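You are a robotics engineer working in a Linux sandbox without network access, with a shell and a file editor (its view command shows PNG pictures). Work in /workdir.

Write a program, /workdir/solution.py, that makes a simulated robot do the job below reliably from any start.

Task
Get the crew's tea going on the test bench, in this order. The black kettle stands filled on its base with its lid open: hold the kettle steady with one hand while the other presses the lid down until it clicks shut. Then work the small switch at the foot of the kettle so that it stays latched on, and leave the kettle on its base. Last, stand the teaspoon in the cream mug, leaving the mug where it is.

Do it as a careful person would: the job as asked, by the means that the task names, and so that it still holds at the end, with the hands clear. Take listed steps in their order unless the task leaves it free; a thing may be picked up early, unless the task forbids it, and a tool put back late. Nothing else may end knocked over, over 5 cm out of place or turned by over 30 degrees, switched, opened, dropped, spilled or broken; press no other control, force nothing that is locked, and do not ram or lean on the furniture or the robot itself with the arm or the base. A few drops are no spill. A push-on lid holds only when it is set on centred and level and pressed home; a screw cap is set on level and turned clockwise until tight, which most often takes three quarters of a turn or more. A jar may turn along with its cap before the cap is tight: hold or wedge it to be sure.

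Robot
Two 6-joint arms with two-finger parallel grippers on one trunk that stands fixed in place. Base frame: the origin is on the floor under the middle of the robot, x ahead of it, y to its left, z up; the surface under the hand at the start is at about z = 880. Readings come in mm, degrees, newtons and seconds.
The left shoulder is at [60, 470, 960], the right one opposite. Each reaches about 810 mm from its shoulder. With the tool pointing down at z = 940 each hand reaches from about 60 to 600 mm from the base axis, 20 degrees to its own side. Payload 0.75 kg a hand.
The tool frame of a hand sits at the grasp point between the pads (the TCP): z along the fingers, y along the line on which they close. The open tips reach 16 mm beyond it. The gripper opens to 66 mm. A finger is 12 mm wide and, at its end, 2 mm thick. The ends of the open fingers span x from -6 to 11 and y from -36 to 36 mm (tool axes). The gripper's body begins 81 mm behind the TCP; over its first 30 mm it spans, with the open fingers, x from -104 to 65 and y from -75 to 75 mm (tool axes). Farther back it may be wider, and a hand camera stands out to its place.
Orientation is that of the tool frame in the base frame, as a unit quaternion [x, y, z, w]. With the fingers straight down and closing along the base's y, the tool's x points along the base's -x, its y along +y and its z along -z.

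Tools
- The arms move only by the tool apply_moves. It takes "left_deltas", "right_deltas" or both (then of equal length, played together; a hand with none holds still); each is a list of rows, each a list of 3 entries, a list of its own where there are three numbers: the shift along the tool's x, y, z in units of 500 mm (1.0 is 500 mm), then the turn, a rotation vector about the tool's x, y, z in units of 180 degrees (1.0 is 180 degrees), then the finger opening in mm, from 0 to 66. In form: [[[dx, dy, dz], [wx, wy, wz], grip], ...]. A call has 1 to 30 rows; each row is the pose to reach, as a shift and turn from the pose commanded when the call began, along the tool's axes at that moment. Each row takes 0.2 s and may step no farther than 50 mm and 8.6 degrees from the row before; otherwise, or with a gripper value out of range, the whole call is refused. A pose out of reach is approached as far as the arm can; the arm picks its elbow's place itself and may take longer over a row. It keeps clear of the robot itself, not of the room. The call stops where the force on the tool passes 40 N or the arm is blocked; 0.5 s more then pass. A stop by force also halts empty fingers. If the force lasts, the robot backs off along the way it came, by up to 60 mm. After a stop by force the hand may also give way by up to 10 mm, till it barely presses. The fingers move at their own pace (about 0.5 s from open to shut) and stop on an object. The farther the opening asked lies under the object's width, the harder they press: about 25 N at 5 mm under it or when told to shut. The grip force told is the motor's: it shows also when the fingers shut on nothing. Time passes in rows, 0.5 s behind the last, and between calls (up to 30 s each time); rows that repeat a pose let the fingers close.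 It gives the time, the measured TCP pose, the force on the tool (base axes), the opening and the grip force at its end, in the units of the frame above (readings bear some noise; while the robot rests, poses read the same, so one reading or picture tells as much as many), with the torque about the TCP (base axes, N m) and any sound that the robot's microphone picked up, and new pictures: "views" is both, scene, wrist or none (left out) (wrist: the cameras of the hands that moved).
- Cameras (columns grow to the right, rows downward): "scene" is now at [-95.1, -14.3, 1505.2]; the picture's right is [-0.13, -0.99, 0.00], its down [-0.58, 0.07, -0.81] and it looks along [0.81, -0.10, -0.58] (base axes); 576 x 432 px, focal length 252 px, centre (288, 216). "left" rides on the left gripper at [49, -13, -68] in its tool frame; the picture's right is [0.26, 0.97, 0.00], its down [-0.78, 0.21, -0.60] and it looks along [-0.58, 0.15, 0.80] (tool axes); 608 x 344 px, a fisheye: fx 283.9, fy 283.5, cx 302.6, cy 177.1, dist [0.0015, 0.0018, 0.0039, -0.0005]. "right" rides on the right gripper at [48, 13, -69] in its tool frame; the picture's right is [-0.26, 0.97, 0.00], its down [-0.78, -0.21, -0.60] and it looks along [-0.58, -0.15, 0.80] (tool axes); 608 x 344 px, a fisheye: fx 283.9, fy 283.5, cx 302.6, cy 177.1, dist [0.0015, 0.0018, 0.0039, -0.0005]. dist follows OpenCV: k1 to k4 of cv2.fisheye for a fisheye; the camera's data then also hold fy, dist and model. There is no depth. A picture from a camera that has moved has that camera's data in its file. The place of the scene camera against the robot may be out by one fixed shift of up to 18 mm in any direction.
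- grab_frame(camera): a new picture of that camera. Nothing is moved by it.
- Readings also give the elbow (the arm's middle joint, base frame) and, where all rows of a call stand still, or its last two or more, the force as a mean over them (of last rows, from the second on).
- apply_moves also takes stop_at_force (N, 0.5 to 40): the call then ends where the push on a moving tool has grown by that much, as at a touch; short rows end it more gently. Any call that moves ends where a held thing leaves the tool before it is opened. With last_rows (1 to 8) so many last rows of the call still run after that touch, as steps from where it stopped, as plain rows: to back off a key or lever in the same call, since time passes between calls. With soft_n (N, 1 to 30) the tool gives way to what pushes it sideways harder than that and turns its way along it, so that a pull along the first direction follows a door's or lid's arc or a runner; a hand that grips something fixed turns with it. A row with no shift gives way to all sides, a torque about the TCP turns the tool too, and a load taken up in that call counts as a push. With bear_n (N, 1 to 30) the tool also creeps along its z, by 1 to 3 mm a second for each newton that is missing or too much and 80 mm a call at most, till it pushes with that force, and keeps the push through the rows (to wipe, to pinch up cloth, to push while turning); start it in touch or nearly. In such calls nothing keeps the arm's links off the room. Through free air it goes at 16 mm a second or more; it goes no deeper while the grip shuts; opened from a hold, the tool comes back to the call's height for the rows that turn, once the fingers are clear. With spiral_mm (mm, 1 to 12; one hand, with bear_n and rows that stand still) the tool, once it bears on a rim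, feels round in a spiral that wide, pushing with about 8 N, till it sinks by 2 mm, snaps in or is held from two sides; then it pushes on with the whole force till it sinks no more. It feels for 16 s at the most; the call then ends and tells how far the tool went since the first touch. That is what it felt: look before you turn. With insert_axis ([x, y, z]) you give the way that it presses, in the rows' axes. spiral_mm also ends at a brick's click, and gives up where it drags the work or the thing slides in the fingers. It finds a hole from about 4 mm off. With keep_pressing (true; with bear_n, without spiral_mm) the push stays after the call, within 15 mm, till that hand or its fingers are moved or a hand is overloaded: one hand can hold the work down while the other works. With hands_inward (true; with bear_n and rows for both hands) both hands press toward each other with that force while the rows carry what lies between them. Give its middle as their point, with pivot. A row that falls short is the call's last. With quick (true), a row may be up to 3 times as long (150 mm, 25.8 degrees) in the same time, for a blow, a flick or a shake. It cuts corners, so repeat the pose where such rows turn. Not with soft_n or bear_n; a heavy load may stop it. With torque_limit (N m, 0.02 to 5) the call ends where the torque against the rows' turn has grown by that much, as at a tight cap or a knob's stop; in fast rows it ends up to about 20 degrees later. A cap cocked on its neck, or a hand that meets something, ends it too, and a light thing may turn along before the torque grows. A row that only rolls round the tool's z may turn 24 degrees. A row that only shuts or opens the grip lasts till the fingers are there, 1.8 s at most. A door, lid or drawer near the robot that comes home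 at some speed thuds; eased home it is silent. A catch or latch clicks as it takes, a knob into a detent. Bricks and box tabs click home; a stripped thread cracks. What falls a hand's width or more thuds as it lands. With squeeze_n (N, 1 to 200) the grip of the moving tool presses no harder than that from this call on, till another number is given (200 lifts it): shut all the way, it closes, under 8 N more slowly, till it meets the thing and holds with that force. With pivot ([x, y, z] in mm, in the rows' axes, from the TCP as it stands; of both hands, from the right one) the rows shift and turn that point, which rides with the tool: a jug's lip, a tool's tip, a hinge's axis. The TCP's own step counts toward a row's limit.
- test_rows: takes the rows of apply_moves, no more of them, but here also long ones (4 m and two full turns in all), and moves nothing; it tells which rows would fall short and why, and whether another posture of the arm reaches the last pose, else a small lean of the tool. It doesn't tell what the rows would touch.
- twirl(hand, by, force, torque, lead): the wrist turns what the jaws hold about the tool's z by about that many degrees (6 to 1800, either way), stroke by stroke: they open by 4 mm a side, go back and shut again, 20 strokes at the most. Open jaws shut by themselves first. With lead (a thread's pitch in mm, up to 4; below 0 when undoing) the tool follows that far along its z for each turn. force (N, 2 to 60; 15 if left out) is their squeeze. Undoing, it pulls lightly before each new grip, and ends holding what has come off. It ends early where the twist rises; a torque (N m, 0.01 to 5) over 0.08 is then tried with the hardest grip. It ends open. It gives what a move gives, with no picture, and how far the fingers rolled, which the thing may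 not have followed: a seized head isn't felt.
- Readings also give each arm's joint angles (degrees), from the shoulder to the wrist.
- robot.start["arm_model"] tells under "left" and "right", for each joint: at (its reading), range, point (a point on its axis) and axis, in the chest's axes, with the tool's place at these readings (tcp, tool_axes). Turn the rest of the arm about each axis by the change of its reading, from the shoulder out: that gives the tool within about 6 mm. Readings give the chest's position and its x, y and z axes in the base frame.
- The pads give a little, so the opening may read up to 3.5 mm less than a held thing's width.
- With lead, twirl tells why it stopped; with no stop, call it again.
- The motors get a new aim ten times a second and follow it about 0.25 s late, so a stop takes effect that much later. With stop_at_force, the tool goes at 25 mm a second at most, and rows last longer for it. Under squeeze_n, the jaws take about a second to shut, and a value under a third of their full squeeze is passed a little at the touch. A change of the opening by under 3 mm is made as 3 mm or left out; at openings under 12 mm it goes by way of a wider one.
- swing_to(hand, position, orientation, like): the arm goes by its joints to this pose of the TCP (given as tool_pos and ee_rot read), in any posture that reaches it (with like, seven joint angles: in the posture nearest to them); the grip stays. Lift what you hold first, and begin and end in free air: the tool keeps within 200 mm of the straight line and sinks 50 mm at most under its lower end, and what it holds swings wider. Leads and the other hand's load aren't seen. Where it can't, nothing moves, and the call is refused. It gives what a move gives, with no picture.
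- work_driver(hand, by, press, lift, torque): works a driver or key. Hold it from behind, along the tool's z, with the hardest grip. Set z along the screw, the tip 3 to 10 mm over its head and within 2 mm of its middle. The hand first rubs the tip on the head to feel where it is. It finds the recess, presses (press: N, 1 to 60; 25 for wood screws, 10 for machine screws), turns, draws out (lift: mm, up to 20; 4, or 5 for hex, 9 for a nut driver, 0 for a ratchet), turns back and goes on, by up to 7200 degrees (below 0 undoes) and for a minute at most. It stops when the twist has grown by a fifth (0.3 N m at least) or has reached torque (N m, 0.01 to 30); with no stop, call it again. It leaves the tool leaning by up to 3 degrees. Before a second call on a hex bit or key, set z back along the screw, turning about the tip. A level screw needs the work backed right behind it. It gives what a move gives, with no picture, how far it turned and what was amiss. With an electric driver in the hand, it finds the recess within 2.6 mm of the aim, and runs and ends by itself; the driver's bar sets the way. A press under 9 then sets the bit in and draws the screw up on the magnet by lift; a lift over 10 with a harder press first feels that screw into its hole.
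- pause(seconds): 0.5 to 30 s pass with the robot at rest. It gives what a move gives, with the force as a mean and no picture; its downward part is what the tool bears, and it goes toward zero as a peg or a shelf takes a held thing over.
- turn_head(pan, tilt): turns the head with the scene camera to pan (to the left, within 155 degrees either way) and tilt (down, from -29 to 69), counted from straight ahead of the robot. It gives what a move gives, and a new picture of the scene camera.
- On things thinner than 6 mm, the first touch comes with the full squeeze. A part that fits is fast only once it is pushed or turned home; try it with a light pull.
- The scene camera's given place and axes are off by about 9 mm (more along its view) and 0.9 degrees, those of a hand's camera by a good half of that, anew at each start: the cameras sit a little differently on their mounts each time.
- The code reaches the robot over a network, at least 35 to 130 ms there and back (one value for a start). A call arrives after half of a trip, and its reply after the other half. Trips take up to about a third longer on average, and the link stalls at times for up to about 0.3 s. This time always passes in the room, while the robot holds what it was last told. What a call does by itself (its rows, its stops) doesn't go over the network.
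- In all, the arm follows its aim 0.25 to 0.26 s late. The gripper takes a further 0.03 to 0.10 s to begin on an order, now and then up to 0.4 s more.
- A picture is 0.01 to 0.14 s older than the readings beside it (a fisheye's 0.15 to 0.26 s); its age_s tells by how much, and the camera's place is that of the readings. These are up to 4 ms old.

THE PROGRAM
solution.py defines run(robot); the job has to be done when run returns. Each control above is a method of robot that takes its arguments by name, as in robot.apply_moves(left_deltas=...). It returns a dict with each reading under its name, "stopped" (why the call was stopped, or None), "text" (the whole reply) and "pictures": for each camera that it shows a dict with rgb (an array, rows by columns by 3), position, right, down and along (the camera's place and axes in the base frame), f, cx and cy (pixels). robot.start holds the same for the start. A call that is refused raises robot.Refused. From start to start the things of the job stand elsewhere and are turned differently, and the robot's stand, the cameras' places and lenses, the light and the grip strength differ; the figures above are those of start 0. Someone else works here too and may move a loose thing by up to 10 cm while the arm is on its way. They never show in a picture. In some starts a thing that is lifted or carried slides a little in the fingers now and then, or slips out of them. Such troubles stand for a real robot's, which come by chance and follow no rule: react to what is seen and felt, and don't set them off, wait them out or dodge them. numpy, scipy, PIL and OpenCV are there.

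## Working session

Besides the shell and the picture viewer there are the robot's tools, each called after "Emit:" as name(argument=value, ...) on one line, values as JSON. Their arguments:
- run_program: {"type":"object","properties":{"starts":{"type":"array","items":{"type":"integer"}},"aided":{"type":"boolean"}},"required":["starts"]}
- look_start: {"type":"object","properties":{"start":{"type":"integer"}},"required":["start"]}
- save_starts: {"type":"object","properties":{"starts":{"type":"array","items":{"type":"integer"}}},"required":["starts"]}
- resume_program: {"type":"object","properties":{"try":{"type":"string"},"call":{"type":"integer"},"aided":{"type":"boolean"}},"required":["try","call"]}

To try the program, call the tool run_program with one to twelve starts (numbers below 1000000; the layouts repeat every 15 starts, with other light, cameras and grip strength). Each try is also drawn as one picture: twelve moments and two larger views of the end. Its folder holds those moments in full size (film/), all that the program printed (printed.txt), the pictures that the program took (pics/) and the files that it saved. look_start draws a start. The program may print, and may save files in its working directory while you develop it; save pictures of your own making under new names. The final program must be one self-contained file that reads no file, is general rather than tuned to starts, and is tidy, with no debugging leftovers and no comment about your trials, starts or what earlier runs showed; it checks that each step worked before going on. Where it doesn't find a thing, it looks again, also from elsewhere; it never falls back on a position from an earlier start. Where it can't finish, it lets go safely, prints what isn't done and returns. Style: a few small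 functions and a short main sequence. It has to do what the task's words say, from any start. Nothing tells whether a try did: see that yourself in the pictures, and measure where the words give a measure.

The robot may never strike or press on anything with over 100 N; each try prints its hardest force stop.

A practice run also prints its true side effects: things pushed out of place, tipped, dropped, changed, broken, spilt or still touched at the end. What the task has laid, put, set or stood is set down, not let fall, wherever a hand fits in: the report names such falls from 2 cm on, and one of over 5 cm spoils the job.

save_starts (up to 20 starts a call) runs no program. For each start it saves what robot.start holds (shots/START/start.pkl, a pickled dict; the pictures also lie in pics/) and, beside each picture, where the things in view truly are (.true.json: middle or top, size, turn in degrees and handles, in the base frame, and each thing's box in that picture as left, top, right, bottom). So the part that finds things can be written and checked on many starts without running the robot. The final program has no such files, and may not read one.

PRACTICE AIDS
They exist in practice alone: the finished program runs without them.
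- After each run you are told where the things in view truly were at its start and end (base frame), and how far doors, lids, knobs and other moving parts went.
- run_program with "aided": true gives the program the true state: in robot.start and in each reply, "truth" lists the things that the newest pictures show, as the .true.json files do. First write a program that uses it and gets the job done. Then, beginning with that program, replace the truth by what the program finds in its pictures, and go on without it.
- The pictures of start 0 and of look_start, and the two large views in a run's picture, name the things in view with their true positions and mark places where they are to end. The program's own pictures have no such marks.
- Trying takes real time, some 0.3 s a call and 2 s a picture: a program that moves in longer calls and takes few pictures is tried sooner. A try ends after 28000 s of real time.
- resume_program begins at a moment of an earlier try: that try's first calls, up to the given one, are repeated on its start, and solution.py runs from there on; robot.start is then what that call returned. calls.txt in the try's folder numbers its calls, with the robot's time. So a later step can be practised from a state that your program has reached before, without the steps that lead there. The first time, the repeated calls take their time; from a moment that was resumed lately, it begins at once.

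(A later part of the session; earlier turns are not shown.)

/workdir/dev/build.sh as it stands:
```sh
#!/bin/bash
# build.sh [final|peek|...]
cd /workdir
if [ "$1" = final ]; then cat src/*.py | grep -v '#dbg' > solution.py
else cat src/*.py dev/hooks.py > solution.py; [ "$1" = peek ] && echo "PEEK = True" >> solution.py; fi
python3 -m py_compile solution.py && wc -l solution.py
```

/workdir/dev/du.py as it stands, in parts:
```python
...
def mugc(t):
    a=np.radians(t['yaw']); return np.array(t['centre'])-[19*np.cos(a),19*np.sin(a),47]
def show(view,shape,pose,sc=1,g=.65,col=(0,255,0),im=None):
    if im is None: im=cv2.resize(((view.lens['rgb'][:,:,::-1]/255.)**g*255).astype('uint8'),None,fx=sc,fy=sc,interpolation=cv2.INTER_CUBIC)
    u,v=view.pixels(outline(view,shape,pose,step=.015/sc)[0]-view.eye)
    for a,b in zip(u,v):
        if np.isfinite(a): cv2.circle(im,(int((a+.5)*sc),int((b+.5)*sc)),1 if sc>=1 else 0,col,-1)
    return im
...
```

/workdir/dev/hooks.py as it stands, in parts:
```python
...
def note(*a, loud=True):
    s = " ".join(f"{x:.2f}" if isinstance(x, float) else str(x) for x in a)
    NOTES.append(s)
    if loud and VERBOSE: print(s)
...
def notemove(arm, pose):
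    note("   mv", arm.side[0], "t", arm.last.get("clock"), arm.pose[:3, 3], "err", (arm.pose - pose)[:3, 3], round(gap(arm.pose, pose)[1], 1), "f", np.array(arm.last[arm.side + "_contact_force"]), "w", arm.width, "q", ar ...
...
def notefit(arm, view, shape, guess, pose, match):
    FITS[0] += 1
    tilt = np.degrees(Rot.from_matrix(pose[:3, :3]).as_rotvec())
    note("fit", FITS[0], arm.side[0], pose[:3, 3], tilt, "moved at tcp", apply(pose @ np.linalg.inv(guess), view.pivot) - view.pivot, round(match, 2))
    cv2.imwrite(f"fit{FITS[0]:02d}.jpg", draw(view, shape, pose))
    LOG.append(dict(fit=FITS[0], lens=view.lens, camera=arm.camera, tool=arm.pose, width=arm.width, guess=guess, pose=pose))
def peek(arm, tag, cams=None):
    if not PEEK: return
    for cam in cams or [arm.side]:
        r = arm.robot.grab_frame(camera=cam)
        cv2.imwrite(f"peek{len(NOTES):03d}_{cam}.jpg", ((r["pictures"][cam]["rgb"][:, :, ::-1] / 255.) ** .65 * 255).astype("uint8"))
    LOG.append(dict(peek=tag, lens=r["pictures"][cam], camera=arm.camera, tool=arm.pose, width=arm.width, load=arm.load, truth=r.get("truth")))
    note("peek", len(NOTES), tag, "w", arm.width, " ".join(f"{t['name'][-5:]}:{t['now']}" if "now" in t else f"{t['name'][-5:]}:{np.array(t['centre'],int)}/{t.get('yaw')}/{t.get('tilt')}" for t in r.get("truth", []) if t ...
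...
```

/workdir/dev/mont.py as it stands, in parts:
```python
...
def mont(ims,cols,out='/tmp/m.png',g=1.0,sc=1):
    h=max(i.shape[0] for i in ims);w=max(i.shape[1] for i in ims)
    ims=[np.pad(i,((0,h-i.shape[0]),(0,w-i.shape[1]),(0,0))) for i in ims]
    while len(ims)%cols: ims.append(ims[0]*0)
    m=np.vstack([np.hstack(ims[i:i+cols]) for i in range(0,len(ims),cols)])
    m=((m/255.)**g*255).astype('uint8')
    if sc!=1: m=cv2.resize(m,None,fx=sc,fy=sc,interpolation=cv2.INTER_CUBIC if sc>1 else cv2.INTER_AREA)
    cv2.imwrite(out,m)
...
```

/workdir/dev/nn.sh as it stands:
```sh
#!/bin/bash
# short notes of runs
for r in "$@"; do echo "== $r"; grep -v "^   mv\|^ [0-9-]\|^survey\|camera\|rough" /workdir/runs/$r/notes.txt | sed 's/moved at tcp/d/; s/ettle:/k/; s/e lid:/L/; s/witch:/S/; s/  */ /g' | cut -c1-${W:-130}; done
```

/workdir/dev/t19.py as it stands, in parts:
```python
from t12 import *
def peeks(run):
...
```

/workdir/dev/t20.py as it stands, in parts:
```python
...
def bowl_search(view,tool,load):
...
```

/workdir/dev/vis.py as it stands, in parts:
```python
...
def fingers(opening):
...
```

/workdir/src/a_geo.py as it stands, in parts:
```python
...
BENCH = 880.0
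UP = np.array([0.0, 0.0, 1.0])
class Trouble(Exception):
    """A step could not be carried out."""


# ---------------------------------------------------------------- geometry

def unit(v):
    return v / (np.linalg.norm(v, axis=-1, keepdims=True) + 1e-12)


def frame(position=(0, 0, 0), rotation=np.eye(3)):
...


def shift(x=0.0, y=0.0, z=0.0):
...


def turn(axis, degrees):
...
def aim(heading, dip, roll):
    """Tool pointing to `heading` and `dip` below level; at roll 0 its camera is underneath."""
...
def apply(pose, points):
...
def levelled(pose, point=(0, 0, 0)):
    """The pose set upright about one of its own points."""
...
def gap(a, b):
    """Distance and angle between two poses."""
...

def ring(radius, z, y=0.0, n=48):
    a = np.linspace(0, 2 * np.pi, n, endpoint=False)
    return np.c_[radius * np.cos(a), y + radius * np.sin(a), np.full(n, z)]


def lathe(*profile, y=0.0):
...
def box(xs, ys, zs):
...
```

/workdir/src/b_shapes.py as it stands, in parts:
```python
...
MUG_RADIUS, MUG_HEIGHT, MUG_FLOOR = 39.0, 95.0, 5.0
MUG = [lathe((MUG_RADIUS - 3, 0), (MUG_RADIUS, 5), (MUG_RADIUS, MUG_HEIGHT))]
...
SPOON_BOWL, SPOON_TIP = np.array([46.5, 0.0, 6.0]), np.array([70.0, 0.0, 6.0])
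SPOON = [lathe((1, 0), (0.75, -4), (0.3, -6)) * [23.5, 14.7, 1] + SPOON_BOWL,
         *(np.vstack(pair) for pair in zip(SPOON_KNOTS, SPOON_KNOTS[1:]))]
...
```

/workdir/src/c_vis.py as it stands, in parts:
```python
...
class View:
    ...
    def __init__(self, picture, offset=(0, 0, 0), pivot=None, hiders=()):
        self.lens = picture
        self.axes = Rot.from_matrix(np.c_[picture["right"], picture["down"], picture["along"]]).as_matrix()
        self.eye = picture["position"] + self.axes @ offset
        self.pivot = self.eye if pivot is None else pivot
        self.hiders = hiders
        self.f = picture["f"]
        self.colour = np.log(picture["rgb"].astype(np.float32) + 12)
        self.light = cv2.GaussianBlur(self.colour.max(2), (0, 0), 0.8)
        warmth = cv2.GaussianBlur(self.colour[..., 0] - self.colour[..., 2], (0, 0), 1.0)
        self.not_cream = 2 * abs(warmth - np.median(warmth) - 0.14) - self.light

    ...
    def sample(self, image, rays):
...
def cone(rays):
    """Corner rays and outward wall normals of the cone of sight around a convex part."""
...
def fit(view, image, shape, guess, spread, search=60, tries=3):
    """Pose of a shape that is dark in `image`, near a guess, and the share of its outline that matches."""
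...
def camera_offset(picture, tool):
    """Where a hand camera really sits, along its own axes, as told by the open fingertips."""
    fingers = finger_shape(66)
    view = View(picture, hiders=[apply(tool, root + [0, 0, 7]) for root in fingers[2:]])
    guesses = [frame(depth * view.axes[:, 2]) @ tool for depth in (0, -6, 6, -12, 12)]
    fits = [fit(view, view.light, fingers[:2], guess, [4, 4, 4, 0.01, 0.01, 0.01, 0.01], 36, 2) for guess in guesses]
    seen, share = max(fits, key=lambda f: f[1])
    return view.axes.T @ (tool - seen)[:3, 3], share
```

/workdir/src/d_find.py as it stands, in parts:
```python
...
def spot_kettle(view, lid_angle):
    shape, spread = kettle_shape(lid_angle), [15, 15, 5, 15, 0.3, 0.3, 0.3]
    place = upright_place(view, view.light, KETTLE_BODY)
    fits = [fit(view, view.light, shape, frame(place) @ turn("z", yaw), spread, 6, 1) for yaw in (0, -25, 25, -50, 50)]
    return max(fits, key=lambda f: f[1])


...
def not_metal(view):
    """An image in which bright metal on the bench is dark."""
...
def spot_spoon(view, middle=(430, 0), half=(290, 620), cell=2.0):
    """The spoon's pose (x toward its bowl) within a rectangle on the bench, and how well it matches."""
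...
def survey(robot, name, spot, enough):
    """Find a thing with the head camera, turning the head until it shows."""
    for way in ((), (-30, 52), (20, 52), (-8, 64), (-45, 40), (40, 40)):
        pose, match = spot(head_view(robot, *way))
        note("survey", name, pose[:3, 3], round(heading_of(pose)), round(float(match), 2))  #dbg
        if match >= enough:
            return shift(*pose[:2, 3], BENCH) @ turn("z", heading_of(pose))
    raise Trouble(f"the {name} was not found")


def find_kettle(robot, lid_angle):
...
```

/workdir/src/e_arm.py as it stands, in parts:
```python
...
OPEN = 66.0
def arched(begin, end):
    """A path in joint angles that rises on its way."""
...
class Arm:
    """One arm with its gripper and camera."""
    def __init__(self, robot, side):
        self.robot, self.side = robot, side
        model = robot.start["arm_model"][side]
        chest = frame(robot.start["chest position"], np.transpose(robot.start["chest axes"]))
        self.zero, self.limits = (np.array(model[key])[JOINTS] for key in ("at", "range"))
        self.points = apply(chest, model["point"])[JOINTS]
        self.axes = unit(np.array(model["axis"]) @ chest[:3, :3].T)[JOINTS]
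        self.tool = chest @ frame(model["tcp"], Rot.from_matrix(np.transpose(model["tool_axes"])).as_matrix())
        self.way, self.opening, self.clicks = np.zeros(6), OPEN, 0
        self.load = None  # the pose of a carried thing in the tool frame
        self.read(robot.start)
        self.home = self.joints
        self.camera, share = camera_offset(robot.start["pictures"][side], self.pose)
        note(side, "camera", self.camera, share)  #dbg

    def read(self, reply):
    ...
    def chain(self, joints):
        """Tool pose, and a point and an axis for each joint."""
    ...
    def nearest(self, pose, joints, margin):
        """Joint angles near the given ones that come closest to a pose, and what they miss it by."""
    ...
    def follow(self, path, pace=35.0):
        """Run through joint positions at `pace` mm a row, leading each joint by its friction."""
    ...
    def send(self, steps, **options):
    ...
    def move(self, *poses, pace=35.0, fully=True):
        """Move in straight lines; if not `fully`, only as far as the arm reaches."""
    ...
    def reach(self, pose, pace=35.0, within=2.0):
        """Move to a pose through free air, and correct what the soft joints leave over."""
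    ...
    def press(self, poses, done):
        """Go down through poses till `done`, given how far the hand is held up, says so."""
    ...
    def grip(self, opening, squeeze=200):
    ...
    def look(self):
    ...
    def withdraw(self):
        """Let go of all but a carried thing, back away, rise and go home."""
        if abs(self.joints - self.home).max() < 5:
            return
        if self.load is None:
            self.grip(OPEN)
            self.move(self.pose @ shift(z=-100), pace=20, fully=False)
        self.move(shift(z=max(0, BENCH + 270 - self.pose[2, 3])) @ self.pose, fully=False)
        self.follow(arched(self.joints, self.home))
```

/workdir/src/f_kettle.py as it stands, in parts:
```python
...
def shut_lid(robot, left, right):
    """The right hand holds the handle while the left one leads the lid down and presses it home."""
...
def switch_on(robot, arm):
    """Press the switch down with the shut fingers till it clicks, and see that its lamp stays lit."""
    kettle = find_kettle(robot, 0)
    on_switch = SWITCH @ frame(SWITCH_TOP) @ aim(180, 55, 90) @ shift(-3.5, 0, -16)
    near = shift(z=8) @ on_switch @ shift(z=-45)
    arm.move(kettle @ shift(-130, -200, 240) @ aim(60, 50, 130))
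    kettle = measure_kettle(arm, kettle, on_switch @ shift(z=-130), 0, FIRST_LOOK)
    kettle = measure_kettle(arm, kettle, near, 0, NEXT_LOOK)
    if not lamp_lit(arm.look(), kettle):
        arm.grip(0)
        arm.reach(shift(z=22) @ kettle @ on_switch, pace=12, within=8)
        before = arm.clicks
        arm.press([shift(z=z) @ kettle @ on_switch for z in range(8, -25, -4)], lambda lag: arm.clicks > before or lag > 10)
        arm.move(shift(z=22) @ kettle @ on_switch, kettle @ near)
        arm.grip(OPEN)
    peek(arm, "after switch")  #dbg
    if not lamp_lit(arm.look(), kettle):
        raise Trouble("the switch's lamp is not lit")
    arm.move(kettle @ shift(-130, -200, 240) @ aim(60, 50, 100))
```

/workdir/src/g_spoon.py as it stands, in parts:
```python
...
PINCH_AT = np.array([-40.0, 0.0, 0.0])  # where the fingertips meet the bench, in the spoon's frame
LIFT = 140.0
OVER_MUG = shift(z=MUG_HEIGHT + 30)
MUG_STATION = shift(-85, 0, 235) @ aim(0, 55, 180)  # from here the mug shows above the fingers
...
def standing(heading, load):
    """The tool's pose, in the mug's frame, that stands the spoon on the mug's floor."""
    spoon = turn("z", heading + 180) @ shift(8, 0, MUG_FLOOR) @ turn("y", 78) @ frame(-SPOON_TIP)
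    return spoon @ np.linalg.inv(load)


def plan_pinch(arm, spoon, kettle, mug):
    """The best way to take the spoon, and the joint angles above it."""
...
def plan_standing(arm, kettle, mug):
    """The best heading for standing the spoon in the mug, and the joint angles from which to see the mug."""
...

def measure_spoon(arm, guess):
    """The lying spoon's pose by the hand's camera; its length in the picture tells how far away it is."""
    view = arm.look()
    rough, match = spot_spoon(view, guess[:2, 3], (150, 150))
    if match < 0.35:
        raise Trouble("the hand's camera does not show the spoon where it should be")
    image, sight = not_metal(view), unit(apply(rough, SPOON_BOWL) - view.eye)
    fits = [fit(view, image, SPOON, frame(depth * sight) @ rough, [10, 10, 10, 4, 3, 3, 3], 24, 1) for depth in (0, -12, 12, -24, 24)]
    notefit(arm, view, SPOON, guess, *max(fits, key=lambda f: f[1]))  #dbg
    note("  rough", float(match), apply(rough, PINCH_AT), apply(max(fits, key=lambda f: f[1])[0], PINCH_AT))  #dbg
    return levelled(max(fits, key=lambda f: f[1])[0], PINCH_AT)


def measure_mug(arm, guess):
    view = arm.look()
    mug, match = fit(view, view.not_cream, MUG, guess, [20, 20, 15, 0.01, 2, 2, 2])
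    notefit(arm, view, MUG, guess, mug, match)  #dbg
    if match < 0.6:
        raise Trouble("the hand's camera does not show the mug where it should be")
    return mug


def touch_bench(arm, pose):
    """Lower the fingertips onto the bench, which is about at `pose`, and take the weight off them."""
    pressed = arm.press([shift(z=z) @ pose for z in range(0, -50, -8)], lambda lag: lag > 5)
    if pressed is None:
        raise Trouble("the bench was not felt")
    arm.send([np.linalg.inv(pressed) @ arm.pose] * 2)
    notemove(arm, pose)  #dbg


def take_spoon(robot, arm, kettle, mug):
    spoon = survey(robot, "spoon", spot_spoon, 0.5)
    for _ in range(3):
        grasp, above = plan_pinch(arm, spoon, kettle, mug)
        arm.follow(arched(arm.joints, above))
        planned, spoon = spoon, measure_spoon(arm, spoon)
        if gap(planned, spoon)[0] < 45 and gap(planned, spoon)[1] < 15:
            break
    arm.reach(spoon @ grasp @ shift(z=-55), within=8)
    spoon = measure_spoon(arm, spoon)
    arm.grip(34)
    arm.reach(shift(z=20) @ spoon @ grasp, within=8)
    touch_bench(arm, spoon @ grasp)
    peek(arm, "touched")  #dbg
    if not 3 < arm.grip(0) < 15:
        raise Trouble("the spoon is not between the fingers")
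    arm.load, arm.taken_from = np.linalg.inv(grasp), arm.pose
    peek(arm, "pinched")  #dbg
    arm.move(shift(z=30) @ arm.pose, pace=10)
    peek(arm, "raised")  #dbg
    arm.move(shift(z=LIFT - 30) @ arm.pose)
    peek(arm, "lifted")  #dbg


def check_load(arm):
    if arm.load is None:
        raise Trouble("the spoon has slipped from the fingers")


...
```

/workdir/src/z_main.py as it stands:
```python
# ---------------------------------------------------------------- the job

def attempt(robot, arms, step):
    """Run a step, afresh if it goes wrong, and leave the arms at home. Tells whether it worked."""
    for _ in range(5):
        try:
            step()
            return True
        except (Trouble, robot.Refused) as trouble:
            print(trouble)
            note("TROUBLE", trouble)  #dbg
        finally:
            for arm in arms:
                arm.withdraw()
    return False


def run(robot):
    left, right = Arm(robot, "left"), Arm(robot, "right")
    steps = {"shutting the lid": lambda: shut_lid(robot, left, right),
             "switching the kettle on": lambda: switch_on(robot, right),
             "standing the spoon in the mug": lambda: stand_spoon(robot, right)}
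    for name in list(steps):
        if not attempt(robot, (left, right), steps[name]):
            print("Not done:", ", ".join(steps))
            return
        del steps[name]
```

```bash
cd /workdir; cp -r src /tmp/src_v2; python3 - <<'E'
import re
p='src/g_spoon.py'; s=open(p).read()
head=s[:s.index('def measure_spoon')]
head=head.replace('shift(8, 0, MUG_FLOOR)','shift(5, 0, MUG_FLOOR)')
tail='''def measure_spoon(arm, guess):
    """The lying spoon's pose by the hand's camera; its length in the picture tells how far away it is."""
    view = arm.look()
    rough, match = spot_spoon(view, guess[:2, 3], (150, 150))
    if match < 0.35:
        raise Trouble("the hand's camera does not show the spoon where it should be")
    image, sight = not_metal(view), unit(apply(rough, SPOON_BOWL) - view.eye)
    guesses = [frame(depth * sight) @ rough for depth in (0, -12, 12, -24, 24)]
    spoon, share = best_of(fit(view, image, SPOON, pose, [10, 10, 10, 4, 3, 3, 3], 24, 1) for pose in guesses)
    notefit(arm, view, SPOON, guess, spoon, share)  #dbg
    note("  rough", float(match), apply(rough, PINCH_AT), apply(spoon, PINCH_AT))  #dbg
    return levelled(spoon, PINCH_AT)


def alike(a, b):
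    distance, angle = gap(a, b)
    return distance < 45 and angle < 15


def pinch_on_bench(arm, pose):
    """Lower the fingertips till they feel the bench, take the weight off them and shut them on the spoon."""
    arm.grip(34)
    arm.move(shift(z=25) @ pose, shift(z=6) @ pose, pace=14)
    pressed = arm.press([shift(z=z) @ pose for z in range(2, -40, -4)], lambda lag: lag > 3)
    if pressed is None:
        return False
    arm.send([np.linalg.inv(pressed) @ arm.pose] * 2)
    notemove(arm, pose)  #dbg
    peek(arm, "touched")  #dbg
    return 3 < arm.grip(0) < 15


def take_spoon(robot, arm, kettle, mug):
    """Close in on the spoon, anew if it has been moved, pinch its handle and lift it."""
    spoon = survey(robot, "spoon", spot_spoon, 0.5)
    for _ in range(5):
        grasp, above = plan_pinch(arm, spoon, kettle, mug)
        arm.follow(arched(arm.joints, above))
        planned, spoon = spoon, measure_spoon(arm, spoon)
        if not alike(planned, spoon):
            continue
        arm.reach(spoon @ grasp @ shift(z=-55), within=8)
        planned, spoon = spoon, measure_spoon(arm, spoon)
        if alike(planned, spoon) and pinch_on_bench(arm, spoon @ grasp):
            arm.load, arm.taken_from = np.linalg.inv(grasp), arm.pose
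            peek(arm, "pinched")  #dbg
            arm.move(shift(z=LIFT) @ arm.pose, pace=20)
            peek(arm, "lifted")  #dbg
            return
        note("AGAIN")  #dbg
        arm.grip(40)
        arm.move(arm.pose @ shift(z=-120), fully=False)
        arm.grip(OPEN)
    raise Trouble("the spoon could not be pinched")


def lay_back(arm):
    """Put a held spoon down where it was taken."""
    if arm.load is not None:
        above = shift(z=LIFT) @ arm.taken_from
        arm.follow(arched(arm.joints, arm.nearest(above, arm.taken_with, 1)[0]))
        arm.move(shift(z=4) @ arm.taken_from, pace=14)
        arm.grip(34)
        arm.load = None


def check_load(arm):
    if arm.load is None:
        raise Trouble("the spoon has slipped from the fingers")


def measure_load(arm, view):
    """How the spoon has swung in the fingers: through the gap between them, its bowl is a glittering patch."""
    check_load(arm)
    glitter = np.minimum(abs(cv2.Laplacian(cv2.GaussianBlur(view.colour[..., 1], (0, 0), 1), cv2.CV_32F)) / 0.04, 1)
    side = -np.sign(apply(np.linalg.inv(arm.pose @ arm.load), view.eye)[1])
    bowl = SPOON_BOWL + box(range(-16, 17, 8), side * np.array([0, 3, 6, 9]), [0])
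    beyond = SPOON_BOWL + np.vstack([box([36, 42, 48], side * np.array([0, 5, 9]), [0]), box([-36, -42], [9 * side], [0])])

    def match(load):
        on, off = (np.nan_to_num(view.sample(glitter, apply(arm.pose @ load, points) - view.eye)) for points in (bowl, beyond))
        return on.mean() - off.mean()

    loads = [arm.load @ frame(PINCH_AT) @ turn("y", pitch) @ frame(-PINCH_AT) for pitch in range(-15, 31)]
    load, score = best_of((load, match(load)) for load in loads)
    note("load", float(score), gap(load, arm.load)[1], np.round([match(l) for l in loads[::3]], 1))  #dbg
    return load if score > 0.5 else arm.load


def measure_mug(arm, view, guess):
    mug, match = fit(view, view.not_cream, MUG, guess, [20, 20, 15, 0.01, 2, 2, 2])
    notefit(arm, view, MUG, guess, mug, match)  #dbg
    if match < 0.6:
        raise Trouble("the hand's camera does not show the mug where it should be")
    return levelled(mug, MUG_HEIGHT * UP)


def mug_below(view, mug):
    """Whether the mug's warm colour shows where its mouth should be."""
    mouth = apply(mug, lathe(*((radius, MUG_HEIGHT) for radius in range(4, 39, 4)))) - view.eye
    for part in view.hiders:
        mouth = mouth[(unit(mouth) @ cone(part - view.eye)[1].T).max(1) > 0]
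    warmth = view.sample(view.warmth, mouth)
    note("below", len(mouth), int(np.isfinite(warmth).sum()), float(np.sum(warmth > 0.07) / max(1, np.isfinite(warmth).sum())))  #dbg
    return np.sum(warmth > 0.07) >= 0.3 * np.isfinite(warmth).sum()


def spoon_shows(view, mug):
    """Whether a thin line crosses the mug's far inside wall."""
    away = np.degrees(np.arctan2(*(mug[:3, 3] - view.eye)[1::-1]))
    wall = [ring(MUG_RADIUS - 4, z, n=200)[60:141] for z in range(62, 88, 3)]
    shade = view.sample(view.colour[..., 1], apply(frame(mug[:3, 3]) @ turn("z", away - 180), wall) - view.eye)
    lines = np.nan_to_num(abs(2 * shade[:, 4:-4] - shade[:, :-8] - shade[:, 8:]))
    note("shows", float(np.median(lines.max(1))))  #dbg
    return np.median(lines.max(1)) > 0.16


def carry_over_mug(arm, kettle, mug):
    """Bring the spoon upright over the mug. Gives the mug, and the tool's pose for standing the spoon in it."""
    check_load(arm)
    heading, joints = plan_standing(arm, kettle, mug)
    arm.follow(arched(arm.joints, joints))
    mug = measure_mug(arm, arm.look(), mug)
    arm.reach(mug @ turn("z", heading) @ MUG_STATION, within=8)
    view = arm.look()
    mug = measure_mug(arm, view, mug)
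    peek(arm, "sighted")  #dbg
    pose = mug @ standing(heading, measure_load(arm, view))
    arm.reach(OVER_MUG @ pose, within=4)
    peek(arm, "over mug")  #dbg
    check_load(arm)
    if not mug_below(arm.look(), mug):
        raise Trouble("the mug is no longer under the spoon")
    return mug, pose


def stand_spoon(robot, arm):
    kettle, mug = find_kettle(robot, 0), survey(robot, "mug", spot_mug, 0.75)
    if arm.load is None:
        take_spoon(robot, arm, kettle, mug)
    mug, pose = carry_over_mug(arm, kettle, mug)
    arm.move(pose, pace=12)
    peek(arm, "in mug")  #dbg
    arm.grip(30)
    arm.load = None
    peek(arm, "released")  #dbg
    arm.move(shift(z=50) @ arm.pose @ shift(z=-75), pace=18, fully=False)
    arm.grip(OPEN)
    peek(arm, "end")  #dbg
    view = arm.look()
    if not spoon_shows(view, measure_mug(arm, view, mug)):
        raise Trouble("the spoon does not show in the mug")


'''
open(p,'w').write(head+tail)

p='src/z_main.py'
open(p,'w').write('''# ---------------------------------------------------------------- the job

def attempt(robot, arms, step, tries=5):
    """Run a step from the home poses, afresh if it goes wrong. Tells whether it worked."""
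    for _ in range(tries):
        try:
            for arm in arms:
                arm.withdraw()
            step()
            return True
        except (Trouble, robot.Refused) as trouble:
            print(trouble)
            note("TROUBLE", trouble)  #dbg
            if isinstance(trouble, NotFound):
                break
    return False


def run(robot):
    arms = left, right = Arm(robot, "left"), Arm(robot, "right")
    steps = {"shutting the lid": lambda: shut_lid(robot, left, right),
             "switching the kettle on": lambda: switch_on(robot, right),
             "standing the spoon in the mug": lambda: stand_spoon(robot, right)}
    for name in list(steps):
        if not attempt(robot, arms, steps[name]):
            attempt(robot, arms, lambda: lay_back(right))
            print("Not done:", ", ".join(steps))
            return
        del steps[name]
    print("The lid is shut, the kettle was switched on and the spoon stands in the mug.")


''')

p='src/a_geo.py'; s=open(p).read()
s=s.replace('''    """A step could not be carried out."""
''','''    """A step could not be carried out."""


class NotFound(Trouble):
    """A thing shows in none of the head's views."""
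''')
s=s.replace('''def ring(''','''def best_of(scored):
    return max(scored, key=lambda pair: pair[1])


def ring(''')
open(p,'w').write(s)

p='src/c_vis.py'; s=open(p).read()
s=s.replace('''        self.not_cream = 2 * abs(warmth - np.median(warmth) - 0.14) - self.light''','''        self.warmth = warmth - np.median(warmth)
        self.not_cream = 2 * abs(self.warmth - 0.14) - self.light''')
s=s.replace('''    fits = [fit(view, view.light, fingers[:2], guess, [4, 4, 4, 0.01, 0.01, 0.01, 0.01], 36, 2) for guess in guesses]
    seen, share = max(fits, key=lambda f: f[1])
''','''    spread = [4, 4, 4, 0.01, 0.01, 0.01, 0.01]
    seen, share = best_of(fit(view, view.light, fingers[:2], guess, spread, 36, 2) for guess in guesses)
''')
open(p,'w').write(s)

p='src/d_find.py'; s=open(p).read()
s=s.replace('''    fits = [fit(view, view.light, shape, frame(place) @ turn("z", yaw), spread, 6, 1) for yaw in (0, -25, 25, -50, 50)]
    return max(fits, key=lambda f: f[1])
''','''    guesses = [frame(place) @ turn("z", yaw) for yaw in (0, -25, 25, -50, 50)]
    return best_of(fit(view, view.light, shape, guess, spread, 6, 1) for guess in guesses)
''')
s=s.replace('raise Trouble(f"the {name} was not found")','raise NotFound(f"the {name} was not found")')
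open(p,'w').write(s)

p='src/e_arm.py'; s=open(p).read()
s=s.replace('''        self.load = None  # the pose of a carried thing in the tool frame
''','''        self.load = None  # the pose of a carried thing in the tool frame
        self.taken_from = None  # the joint angles at which it was picked up
''')
old=s[s.index('        if self.load is None:\n            self.grip(OPEN)'):s.index('        self.follow(arched(self.joints, self.home))')]
s=s.replace(old,'''        back = self.pose
        if self.load is None:
            if self.width < OPEN - 3:
                self.grip(OPEN)
            back = self.pose @ shift(z=-100)
        self.move(back, pace=25, fully=False)
        if self.pose[2, 3] < BENCH + 265:
            self.move(shift(z=BENCH + 270 - self.pose[2, 3]) @ self.pose, fully=False)
''').replace('''        back = self.pose
        if self.load is None:
            if self.width < OPEN - 3:
                self.grip(OPEN)
            back = self.pose @ shift(z=-100)
        self.move(back, pace=25, fully=False)
''','''        if self.load is None:
            if self.opening < OPEN:
                self.grip(OPEN)
            self.move(self.pose @ shift(z=-100), pace=25, fully=False)
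''')
open(p,'w').write(s)

p='src/g_spoon.py'; s=open(p).read()
s=s.replace('arm.load, arm.taken_from = np.linalg.inv(grasp), arm.pose','arm.load, arm.taken_from = np.linalg.inv(grasp), arm.joints')
old=s[s.index('        above = shift(z=LIFT) @ arm.taken_from'):s.index('def check_load')]
s=s.replace(old,'''        place = arm.chain(arm.taken_from)[0]
        arm.follow(arched(arm.joints, arm.nearest(shift(z=LIFT) @ place, arm.taken_from, 1)[0]))
        arm.move(shift(z=6) @ place, pace=14)
        arm.grip(34)
        arm.load = None
        arm.withdraw()


''')
open(p,'w').write(s)

p='src/f_kettle.py'; s=open(p).read()
s=s.replace('''        raise Trouble("the switch's lamp is not lit")
    arm.move(kettle @ shift(-130, -200, 240) @ aim(60, 50, 100))
''','''        raise Trouble("the switch's lamp is not lit")
''')
open(p,'w').write(s)
E
sed -n '/def withdraw/,$p' src/e_arm.py; dev/build.sh peek
```

```text
    def withdraw(self):
        """Let go of all but a carried thing, back away, rise and go home."""
        if abs(self.joints - self.home).max() < 5:
            return
        if self.load is None:
            if self.opening < OPEN:
                self.grip(OPEN)
            self.move(self.pose @ shift(z=-100), pace=25, fully=False)
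        if self.pose[2, 3] < BENCH + 265:
            self.move(shift(z=BENCH + 270 - self.pose[2, 3]) @ self.pose, fully=False)
        self.follow(arched(self.joints, self.home))


918 solution.py
```

```bash
cd /workdir; python3 - <<'E'
p='src/g_spoon.py'; s=open(p).read()
s=s.replace('''        raise Trouble("the spoon does not show in the mug")
''','''        raise Trouble("the spoon does not show in the mug")
    arm.move(arm.pose @ shift(z=-80), fully=False)
''')
open(p,'w').write(s)
E
dev/build.sh peek
```

```text
919 solution.py
```

Emit:
run_program(starts=[35], aided=true)

```text
start 35: the program ran to its end; ended at 202 s after 119 calls; force stops 0; side effects: none; picture: runs/017_start35/film.png
truly, at the start (base frame, mm): kettle middle [370.0, 69.0, 994.0], turned -90.0 degrees; kettle lid middle [371.0, 47.0, 1152.0], turned to 81.7 degrees (shut 0.0, open 82.0); kettle switch middle [273.0, 45.0, 918.0], turned to 0.0 degrees (shut 0.0, open 14.0); teaspoon middle [245.0, -203.0, 887.0], turned 112.0 degrees; mug middle [427.0, -189.0, 927.0], turned 110.0 degrees; heat gun trigger middle [528.0, 444.0, 907.0], slid to -0.0 (shut 0.0, open 4.0); heat gun middle [549.0, 414.0, 908.0], turned -90.0 degrees; lid middle [610.0, -630.0, 1023.0], turned -90.0 degrees; chain link middle [564.0, -431.0, 890.0], turned to 0.0 degrees (shut -50.0, open 50.0); chain link middle [567.0, -415.0, 890.0], turned to -0.0 degrees (shut -50.0, open 50.0); chain offcut middle [572.0, -392.0, 890.0], turned -101.0 degrees; chain link middle [576.0, -369.0, 890.0], turned to -0.0 degrees (shut -50.0, open 50.0); piston middle [510.0, 700.0, 902.0], turned -90.0 degrees; brake fluid bottle middle [610.0, -630.0, 954.0], turned -90.0 degrees;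 tool battery pack middle [580.0, 290.0, 911.0], turned -86.0 degrees; fairing fastener middle [540.0, -264.0, 886.0], turned -62.0 degrees
truly, at the end (base frame, mm): kettle middle [372.0, 67.0, 994.0], turned -88.0 degrees; kettle lid middle [372.0, 95.0, 1095.0], turned to -0.0 degrees (shut 0.0, open 82.0); kettle switch middle [276.0, 40.0, 918.0], turned to -0.0 degrees (shut 0.0, open 14.0); teaspoon middle [439.0, -183.0, 952.0], turned -130.0 degrees; mug middle [427.0, -189.0, 927.0], turned 110.0 degrees; chain offcut middle [572.0, -392.0, 890.0], turned -101.0 degrees; chain link middle [564.0, -431.0, 890.0], turned to 0.0 degrees (shut -50.0, open 50.0); fairing fastener middle [600.0, -252.0, 886.0], turned -76.0 degrees; chain link middle [635.0, -369.0, 890.0], turned to 0.0 degrees (shut -50.0, open 50.0); chain offcut middle [639.0, -392.0, 890.0], turned -81.0 degrees; heat gun trigger middle [528.0, 444.0, 907.0], slid to -0.0 (shut 0.0, open 4.0); heat gun middle [549.0, 414.0, 908.0], turned -90.0 degrees; fairing fastener middle [660.0, -240.0, 886.0], turned -90.0 degrees; used brake pad middle [571.0, -80.0, 883.0], turned -102.0 degrees; sample cup middle [640.0, -530.0, 903.0], turned -90.0 degrees; ride height shim middle [495.0, -40.0, 883.0], turned -90.0 degrees
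truly, parts that move: kettle lid turns from 0 (shut) to 82 (open) degrees: 81.7 at the start, -0 to 81.9 on the way, -0 at the end; kettle switch turns from 0 (shut) to 14 (open) degrees: 0 at the start, 0 to 14 on the way, -0 at the end; heat gun trigger slides from 0 (shut) to 4 (open) mm: -0 at the start, -0 to -0 on the way, -0 at the end; chain link turns from -50 (shut) to 50 (open) degrees: 0 at the start, 0 to 0 on the way, 0 at the end; chain link turns from -50 (shut) to 50 (open) degrees: -0 at the start, -0 to -0 on the way, -0 at the end; chain link turns from -50 (shut) to 50 (open) degrees: -0 at the start, -0 to -0 on the way, -0 at the end; gauge power switch turns from 0 (shut) to 90 (open) degrees: 0 at the start, 0 to 0 on the way, 0 at the end; chain link turns from -50 (shut) to 50 (open) degrees: 0 at the start, 0 to 0 on the way, 0 at the end
the mug is no longer under the spoon
the mug is no longer under the spoon
The lid is shut, the kettle was switched on and the spoon stands in the mug.
```

```bash
cd /workdir; W=150 dev/nn.sh 017_start35 | sed -n '/lamp/,$p' | grep -v "^peek [0-9]* \(pinched\|lifted\|released\|in mug\)"; cd runs/017_start35; ls peek*right* | tr '\n' ' '
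```

```text
lamp 0.03
 !! right 91.10 click None
peek 47 after switch w 66.00 k[372 67 994]/-88.0/0 L-0.0 S14.0 spoon:[ 245 -203 887]/112.0/0 mug:[ 427 -189 927]/110.0/0
lamp 0.38
fit 7 r [ 238.2 -198.8 887.8] [ 0.1 -1. 118. ] d [5.2 9.6 7.3] 0.93
fit 8 r [ 240.1 -200.6 887.3] [ 0.2 -1.5 117.8] d [ 1.1 -3.3 -0.8] 0.84
peek 89 touched w 32.90 k[372 67 994]/-88.0/0 L-0.0 S14.0 spoon:[ 245 -203 887]/112.0/0 mug:[ 427 -189 927]/110.0/0
standing plans [(50, 75), (55, 60), (56, 15), (57, 90)]
fit 9 r [ 443. -202.2 889.7] [ 1.4 -3.8 0.1] d [-5.1 3.3 5.6] 0.92
fit 10 r [ 443.5 -202.1 887.9] [ 0.8 -3.5 0.2] d [-7.4 -1.1 -4.6] 0.82
peek 97 sighted w 7.20 k[372 67 994]/-88.0/0 L-0.0 S14.0 spoon:[ 407 -304 1089]/-115.0/42 mug:[ 427 -189 927]/110.0/0
load 0.32 16.00 [ 0. 0. 0.1 0.2 0.2 0.2 0.2 0.1 0.2 0.2 0.3 0.3 0.1 -0.1 -0.1 0. ]
peek 100 over mug w 7.20 k[372 67 994]/-88.0/0 L-0.0 S14.0 spoon:[ 433 -193 1081]/-131.0/76 mug:[ 427 -189 927]/110.0/0
below 121 121 0.19
TROUBLE the mug is no longer under the spoon
standing plans [(44, 75), (48, 90), (51, 60), (53, 105)]
fit 11 r [ 442.8 -202.3 888.9] [ 1.1 -3.8 0.1] d [-5.4 4.4 5.3] 0.94
fit 12 r [ 444.2 -202.5 887.8] [ 0.7 -3.6 0.2] d [-6.6 -1.4 -3.7] 0.82
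peek 110 sighted w 7.20 k[372 67 994]/-88.0/0 L-0.0 S14.0 spoon:[ 407 -303 1089]/-115.0/43 mug:[ 427 -189 927]/110.0/0
load 0.32 16.00 [ 0. 0.1 0.1 0.2 0.2 0.1 0.2 0.1 0.2 0.2 0.3 0.2 0.2 -0.1 -0.1 0.1]
peek 113 over mug w 7.20 k[372 67 994]/-88.0/0 L-0.0 S14.0 spoon:[ 434 -192 1082]/-130.0/76 mug:[ 427 -189 927]/110.0/0
below 120 120 0.22
TROUBLE the mug is no longer under the spoon
standing plans [(44, 75), (48, 90), (52, 60), (53, 105)]
fit 13 r [ 442.8 -202.6 889. ] [ 1.1 -3.9 0. ] d [-6.2 4. 5.3] 0.92
fit 14 r [ 444.3 -202. 883.2] [-0.5 -2.9 0. ] d [-4.1 4.6 -6.2] 0.93
peek 123 sighted w 7.20 k[372 67 994]/-88.0/0 L-0.0 S14.0 spoon:[ 406 -304 1089]/-115.0/43 mug:[ 427 -189 927]/110.0/0
load 0.34 16.00 [ 0.1 0.1 0. 0.2 0.2 0.2 0.2 0.1 0.2 0.1 0.2 0.3 0.2 0. -0.1 -0.1]
peek 126 over mug w 7.20 k[372 67 994]/-88.0/0 L-0.0 S14.0 spoon:[ 437 -189 1076]/-131.0/76 mug:[ 427 -189 927]/110.0/0
below 132 132 0.39
 !! right 199.80 click None
peek 133 end w 66.00 k[372 67 994]/-88.0/0 L-0.0 S-0.0 spoon:[ 439 -183 952]/-130.0/71 mug:[ 427 -189 927]/110.0/0
fit 15 r [ 455.8 -212.4 889.6] [ 1.1 -6.4 0. ] d [ -4.5 -15. 2.1] 0.93
shows 0.51
peek047_right.jpg peek089_right.jpg peek090_right.jpg peek092_right.jpg peek097_right.jpg peek100_right.jpg peek110_right.jpg peek113_right.jpg peek123_right.jpg peek126_right.jpg peek129_right.jpg peek130_right.jpg peek133_right.jpg 
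```

```bash
cd /workdir/dev; python3 - <<'E'
from t20 import *
P=peeks('017_start35'); ims=[]
for tag in ('lifted','sighted','over mug'):
    v,e=P[tag]; v.hiders=[]
    im=show(v,SPOON,e['tool']@e['load'],sc=2,col=(0,255,0))
    if tag!='lifted': im=show(v,MUG,levelled(e['lastfit']['pose'],95*UP),sc=2,im=im,col=(0,0,255))
    ims.append(im[:,420:920])
mont(ims,3,sc=1)
E
```

```text
(no output)
```

View /tmp/m.png

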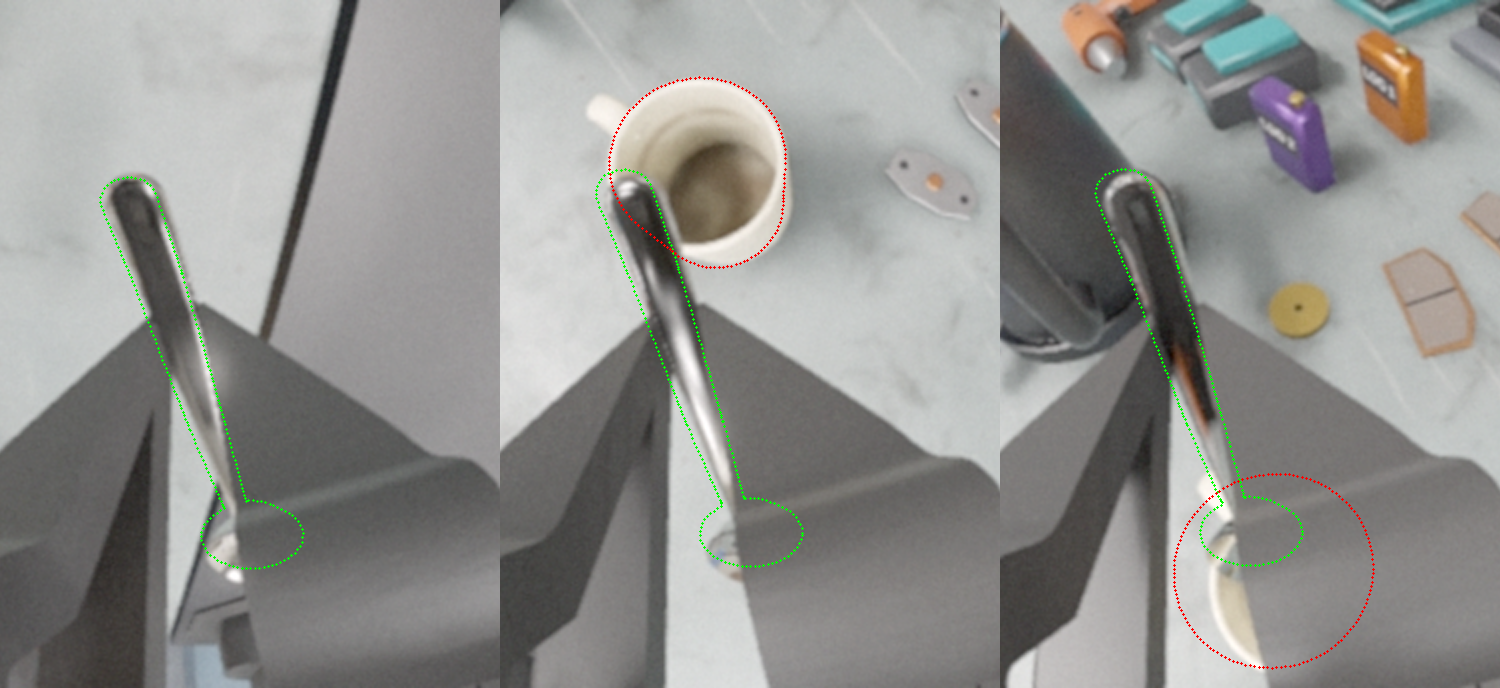

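```bash
cd /workdir/dev; cat > t22.py <<'E'
from t20 import *
def below(view, mug, R=48):
    mouth = apply(mug, lathe(*((radius, MUG_HEIGHT) for radius in range(4, R, 2)))) - view.eye
    for part in view.hiders:
        mouth = mouth[(unit(mouth) @ cone(part - view.eye)[1].T).max(1) > 0]
    w=view.sample(view.warmth, mouth); w=w[np.isfinite(w)]
    return len(w), np.round(100*np.array([np.mean(w>t) for t in (.04,.07,.1)])).astype(int)
for run in ['014_start3','017_start35']+[f'015_start{s}' for s in (16,22,23,19,27,17)]:
    P=peeks(run); v,e=P['over mug']; g=levelled(e['lastfit']['pose'],95*UP); rel=np.linalg.inv(e['tool'])@g
    print(run,*below(v,g),'| neg',*[below(P[t][0],P[t][1]['tool']@rel)[1] for t in ('sighted','lifted')])
E
python3 t22.py
```

```text
014_start3 555 [77 70 62] | neg [18 10  4] [27 22 16]
017_start35 351 [51 31 23] | neg [17  6  2] [13  3  0]
015_start16 604 [70 65 62] | neg [9 5 3] [38 22 15]
015_start22 588 [52 43 30] | neg [46 22  9] [43  8  1]
015_start23 571 [68 60 55] | neg [24 16 10] [27 14  7]
015_start19 638 [77 70 67] | neg [22 13  8] [26 18 12]
015_start27 524 [84 79 73] | neg [13 11  6] [26 15 10]
015_start17 611 [75 66 57] | neg [17 10  6] [42 27 17]
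```

```bash
cd /workdir/dev; cat > t22.py <<'E'
from t20 import *
def below(view, mug, spoon, R=48):
    mouth = apply(mug, lathe(*((radius, MUG_HEIGHT) for radius in range(4, R, 2)))) - view.eye
    for part in view.hiders+[apply(spoon,p) for p in SPOON]:
        mouth = mouth[(unit(mouth) @ cone(part - view.eye)[1].T).max(1) > 0.0]
    r,g,b=np.moveaxis(cv2.GaussianBlur(view.colour,(0,0),1.5),-1,0)
    y=g-b; y=y-np.median(y)
    w=view.sample(y, mouth); w=w[np.isfinite(w)]
    return len(w), np.round(100*np.array([np.mean(w>t) for t in (.04,.07,.1)])).astype(int)
for run in ['014_start3','017_start35']+[f'015_start{s}' for s in (16,22,23,19,27,17)]:
    P=peeks(run); v,e=P['over mug']; g=levelled(e['lastfit']['pose'],95*UP); rel=np.linalg.inv(e['tool'])@g
    print(run,*below(v,g,e['tool']@e['load']),'| neg',*[below(P[t][0],P[t][1]['tool']@rel,P[t][1]['tool']@e['load'])[1] for t in ('sighted','lifted')])
E
python3 t22.py
```

```text
014_start3 371 [85 78 74] | neg [0 0 0] [1 0 0]
017_start35 273 [32 22 16] | neg [4 0 0] [0 0 0]
015_start16 418 [68 61 58] | neg [0 0 0] [3 0 0]
015_start22 351 [52 32 23] | neg [2 1 0] [3 0 0]
015_start23 378 [76 68 62] | neg [4 1 1] [3 0 0]
015_start19 418 [90 86 83] | neg [4 1 0] [2 1 0]
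015_start27 371 [88 80 78] | neg [0 0 0] [0 0 0]
015_start17 411 [81 77 72] | neg [0 0 0] [17  9  5]
```

```bash
cd /workdir/dev; cat > t23.py <<'E'
from t20 import *
def search(view,tool,load0):
    glitter = np.minimum(abs(cv2.Laplacian(cv2.GaussianBlur(view.colour[..., 1], (0, 0), 1), cv2.CV_32F)) / 0.04, 1)
    side = np.sign(apply(np.linalg.inv(tool @ load0), view.eye)[1])
    strips = SPOON_BOWL + box([-16,-8,0,8,16, 36,42,48], -side*np.arange(-3,19,1.5), [0]).reshape(8,-1,3)
    out=[]
    for pitch in range(-15,31):
        load=load0 @ frame(PINCH_AT) @ turn("y", pitch) @ frame(-PINCH_AT)
        g=np.nan_to_num(view.sample(glitter, apply(tool@load, strips)-view.eye))
        prof=g[:5].mean(0)-g[5:].mean(0)
        out.append(np.convolve(prof,np.ones(5)/5,'valid').max())
    return np.array(out)
def truepitch(e):
    t=e['T']['teaspoon']; R=(e['tool']@e['load'])[:3,0]
    return t['tilt']-np.degrees(np.arcsin(-R[2]))
if __name__=='__main__':
  import glob
  for run in sys.argv[1:] or ['014_start3','017_start35']+[f'015_start{s}' for s in (16,22,23,19,27,17)]:
    P=peeks(run); v,e=P['sighted']; o=search(v,e['tool'],e['load']); r=bowl_search(v,e['tool'],e['load'])[0]; b=max(r,key=lambda r:r[0])
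    print(run,'true',round(truepitch(e)),round(truepitch(P['lifted'][1])),'new',o.argmax()-15,round(o.max(),2),'old',b[1],round(b[0],2),(o[::3]*10).round().astype(int))
E
python3 t23.py
```

```text
014_start3 true 4 17 new -3 0.79 old -1 0.67 [ 2  3  4  6  8  7  5  1 -1 -2  2  0  0  3  1  0]
017_start35 true -2 1 new 16 0.52 old 7 0.43 [2 3 3 3 3 3 4 5 4 4 4 4 3 1 3 3]
015_start16 true 5 3 new 2 0.71 old 2 0.71 [ 1  2  3  4  6  7  7  2 -1  0  0  2  0  3  2  0]
015_start22 true 2 5 new -7 0.9 old -7 0.86 [5 7 8 8 7 0 1 1 0 2 2 2 1 2 2 1]
015_start23 true -2 0 new -4 0.7 old -4 0.75 [4 5 5 6 7 6 1 0 0 0 0 2 1 2 2 1]
015_start19 true 6 17 new -1 0.77 old -1 0.78 [ 3  4  5  5  8  7  4  3  1 -1  1  1  1  2  2  2]
015_start27 true 2 5 new 2 0.74 old 2 0.71 [0 1 2 4 5 6 7 4 0 0 2 2 3 2 2 3]
015_start17 true 0 1 new -2 0.8 old -2 0.74 [ 2  3  3  5  8  7  2 -1  0  0  1  0  0  0  1  3]
```

```bash
cd /workdir; python3 - <<'E'
p='src/g_spoon.py'; s=open(p).read()
a=s.index('    side = -np.sign(apply(np.linalg.inv(arm.pose @ arm.load)'); b=s.index('def measure_mug')
s=s[:a]+'''    side = np.sign(apply(np.linalg.inv(arm.pose @ arm.load), view.eye)[1])
    strips = SPOON_BOWL + box([-16, -8, 0, 8, 16, 36, 42, 48], -side * np.arange(-3, 19, 1.5), [0]).reshape(8, -1, 3)

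    def match(load):
        seen = np.nan_to_num(view.sample(glitter, apply(arm.pose @ load, strips) - view.eye))
        on_bowl, past_tip = seen[:5].mean(0), seen[5:].mean(0)
        return np.convolve(on_bowl - past_tip, np.full(5, 0.2), "valid").max()

    loads = [arm.load @ frame(PINCH_AT) @ turn("y", pitch) @ frame(-PINCH_AT) for pitch in range(-15, 31)]
    load = max(loads, key=match)
    note("load", float(match(load)), [l is load for l in loads].index(True) - 15)  #dbg
    return load if match(load) > 0.65 else arm.load


'''+s[b:]
a=s.index('def mug_below'); b=s.index('def spoon_shows')
s=s[:a]+'''def mug_below(view, mug, spoon):
    """Whether the mug's colour shows past the fingers and the spoon, where its mouth should be."""
    mouth = apply(mug, lathe(*((radius, MUG_HEIGHT) for radius in range(4, 48, 2)))) - view.eye
    for part in view.hiders + [apply(spoon, part) for part in SPOON]:
        mouth = mouth[(unit(mouth) @ cone(part - view.eye)[1].T).max(1) > 0]
    yellow = cv2.GaussianBlur(view.colour[..., 1] - view.colour[..., 2], (0, 0), 1.5)
    seen = view.sample(yellow - np.median(yellow), mouth)
    note("below", int(np.isfinite(seen).sum()), float(np.sum(seen > 0.07) / max(1, np.isfinite(seen).sum())))  #dbg
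    return np.sum(seen > 0.07) >= 0.03 * np.isfinite(seen).sum()


'''+s[b:]
s=s.replace('if not mug_below(arm.look(), mug):','if not mug_below(arm.look(), mug, arm.pose @ arm.load):')
open(p,'w').write(s)
p='src/c_vis.py'; s=open(p).read()
s=s.replace('''        self.warmth = warmth - np.median(warmth)
        self.not_cream = 2 * abs(self.warmth - 0.14) - self.light''','''        self.not_cream = 2 * abs(warmth - np.median(warmth) - 0.14) - self.light''')
open(p,'w').write(s)
E
cat > dev/rep.py <<'E'
from t19 import *
# one line per run: troubles, timing, errors
for run in sys.argv[1:]:
    N=open(f'/workdir/runs/{run}/notes.txt').read().split('\n')
    clicks=[l.split()[2] for l in N if '!!' in l and 'click' in l]
    end=[l for l in N if l.startswith('   mv')][-1].split()[3]
    g=lambda k:[' '.join(l.split()[1:]) for l in N if l.startswith(k)]
    o=[run,'clicks',*clicks,'end',end,'lamp',*g('lamp'),'slant',*g('slant'),'load',*g('load'),'below',*g('below'),'shows',*g('shows'),'minfit',min(float(l.split()[-1]) for l in N if l.startswith('fit'))]
    o+=['rough',*[l.split()[1] for l in N if l.startswith('  rough')],'spoon',*[l.split()[-1] for l in N if l.startswith('survey spoon')]]
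    try:
        P=peeks(run)
        for tag in ('over mug','in mug'):
            e=P[tag][1]; t=e['T']['teaspoon']; a,ti=np.radians([t['yaw'],t['tilt']])
            o+=[tag,(np.array(t['centre'])+70*np.array([np.cos(a)*np.cos(ti),np.sin(a)*np.cos(ti),-np.sin(ti)])-mugc(e['T']['mug'])).round().astype(int)]
        o+=['w',P['lifted'][1]['width'],P['in mug'][1]['width']]
    except Exception as x: pass
    print(*o)
    for l in N:
        if l.startswith(('TROUBLE','AGAIN','Traceback')) or ('!!' in l and not l.endswith('click None')): print('     ',l[:200])
E
dev/build.sh peek
```

```text
919 solution.py
```

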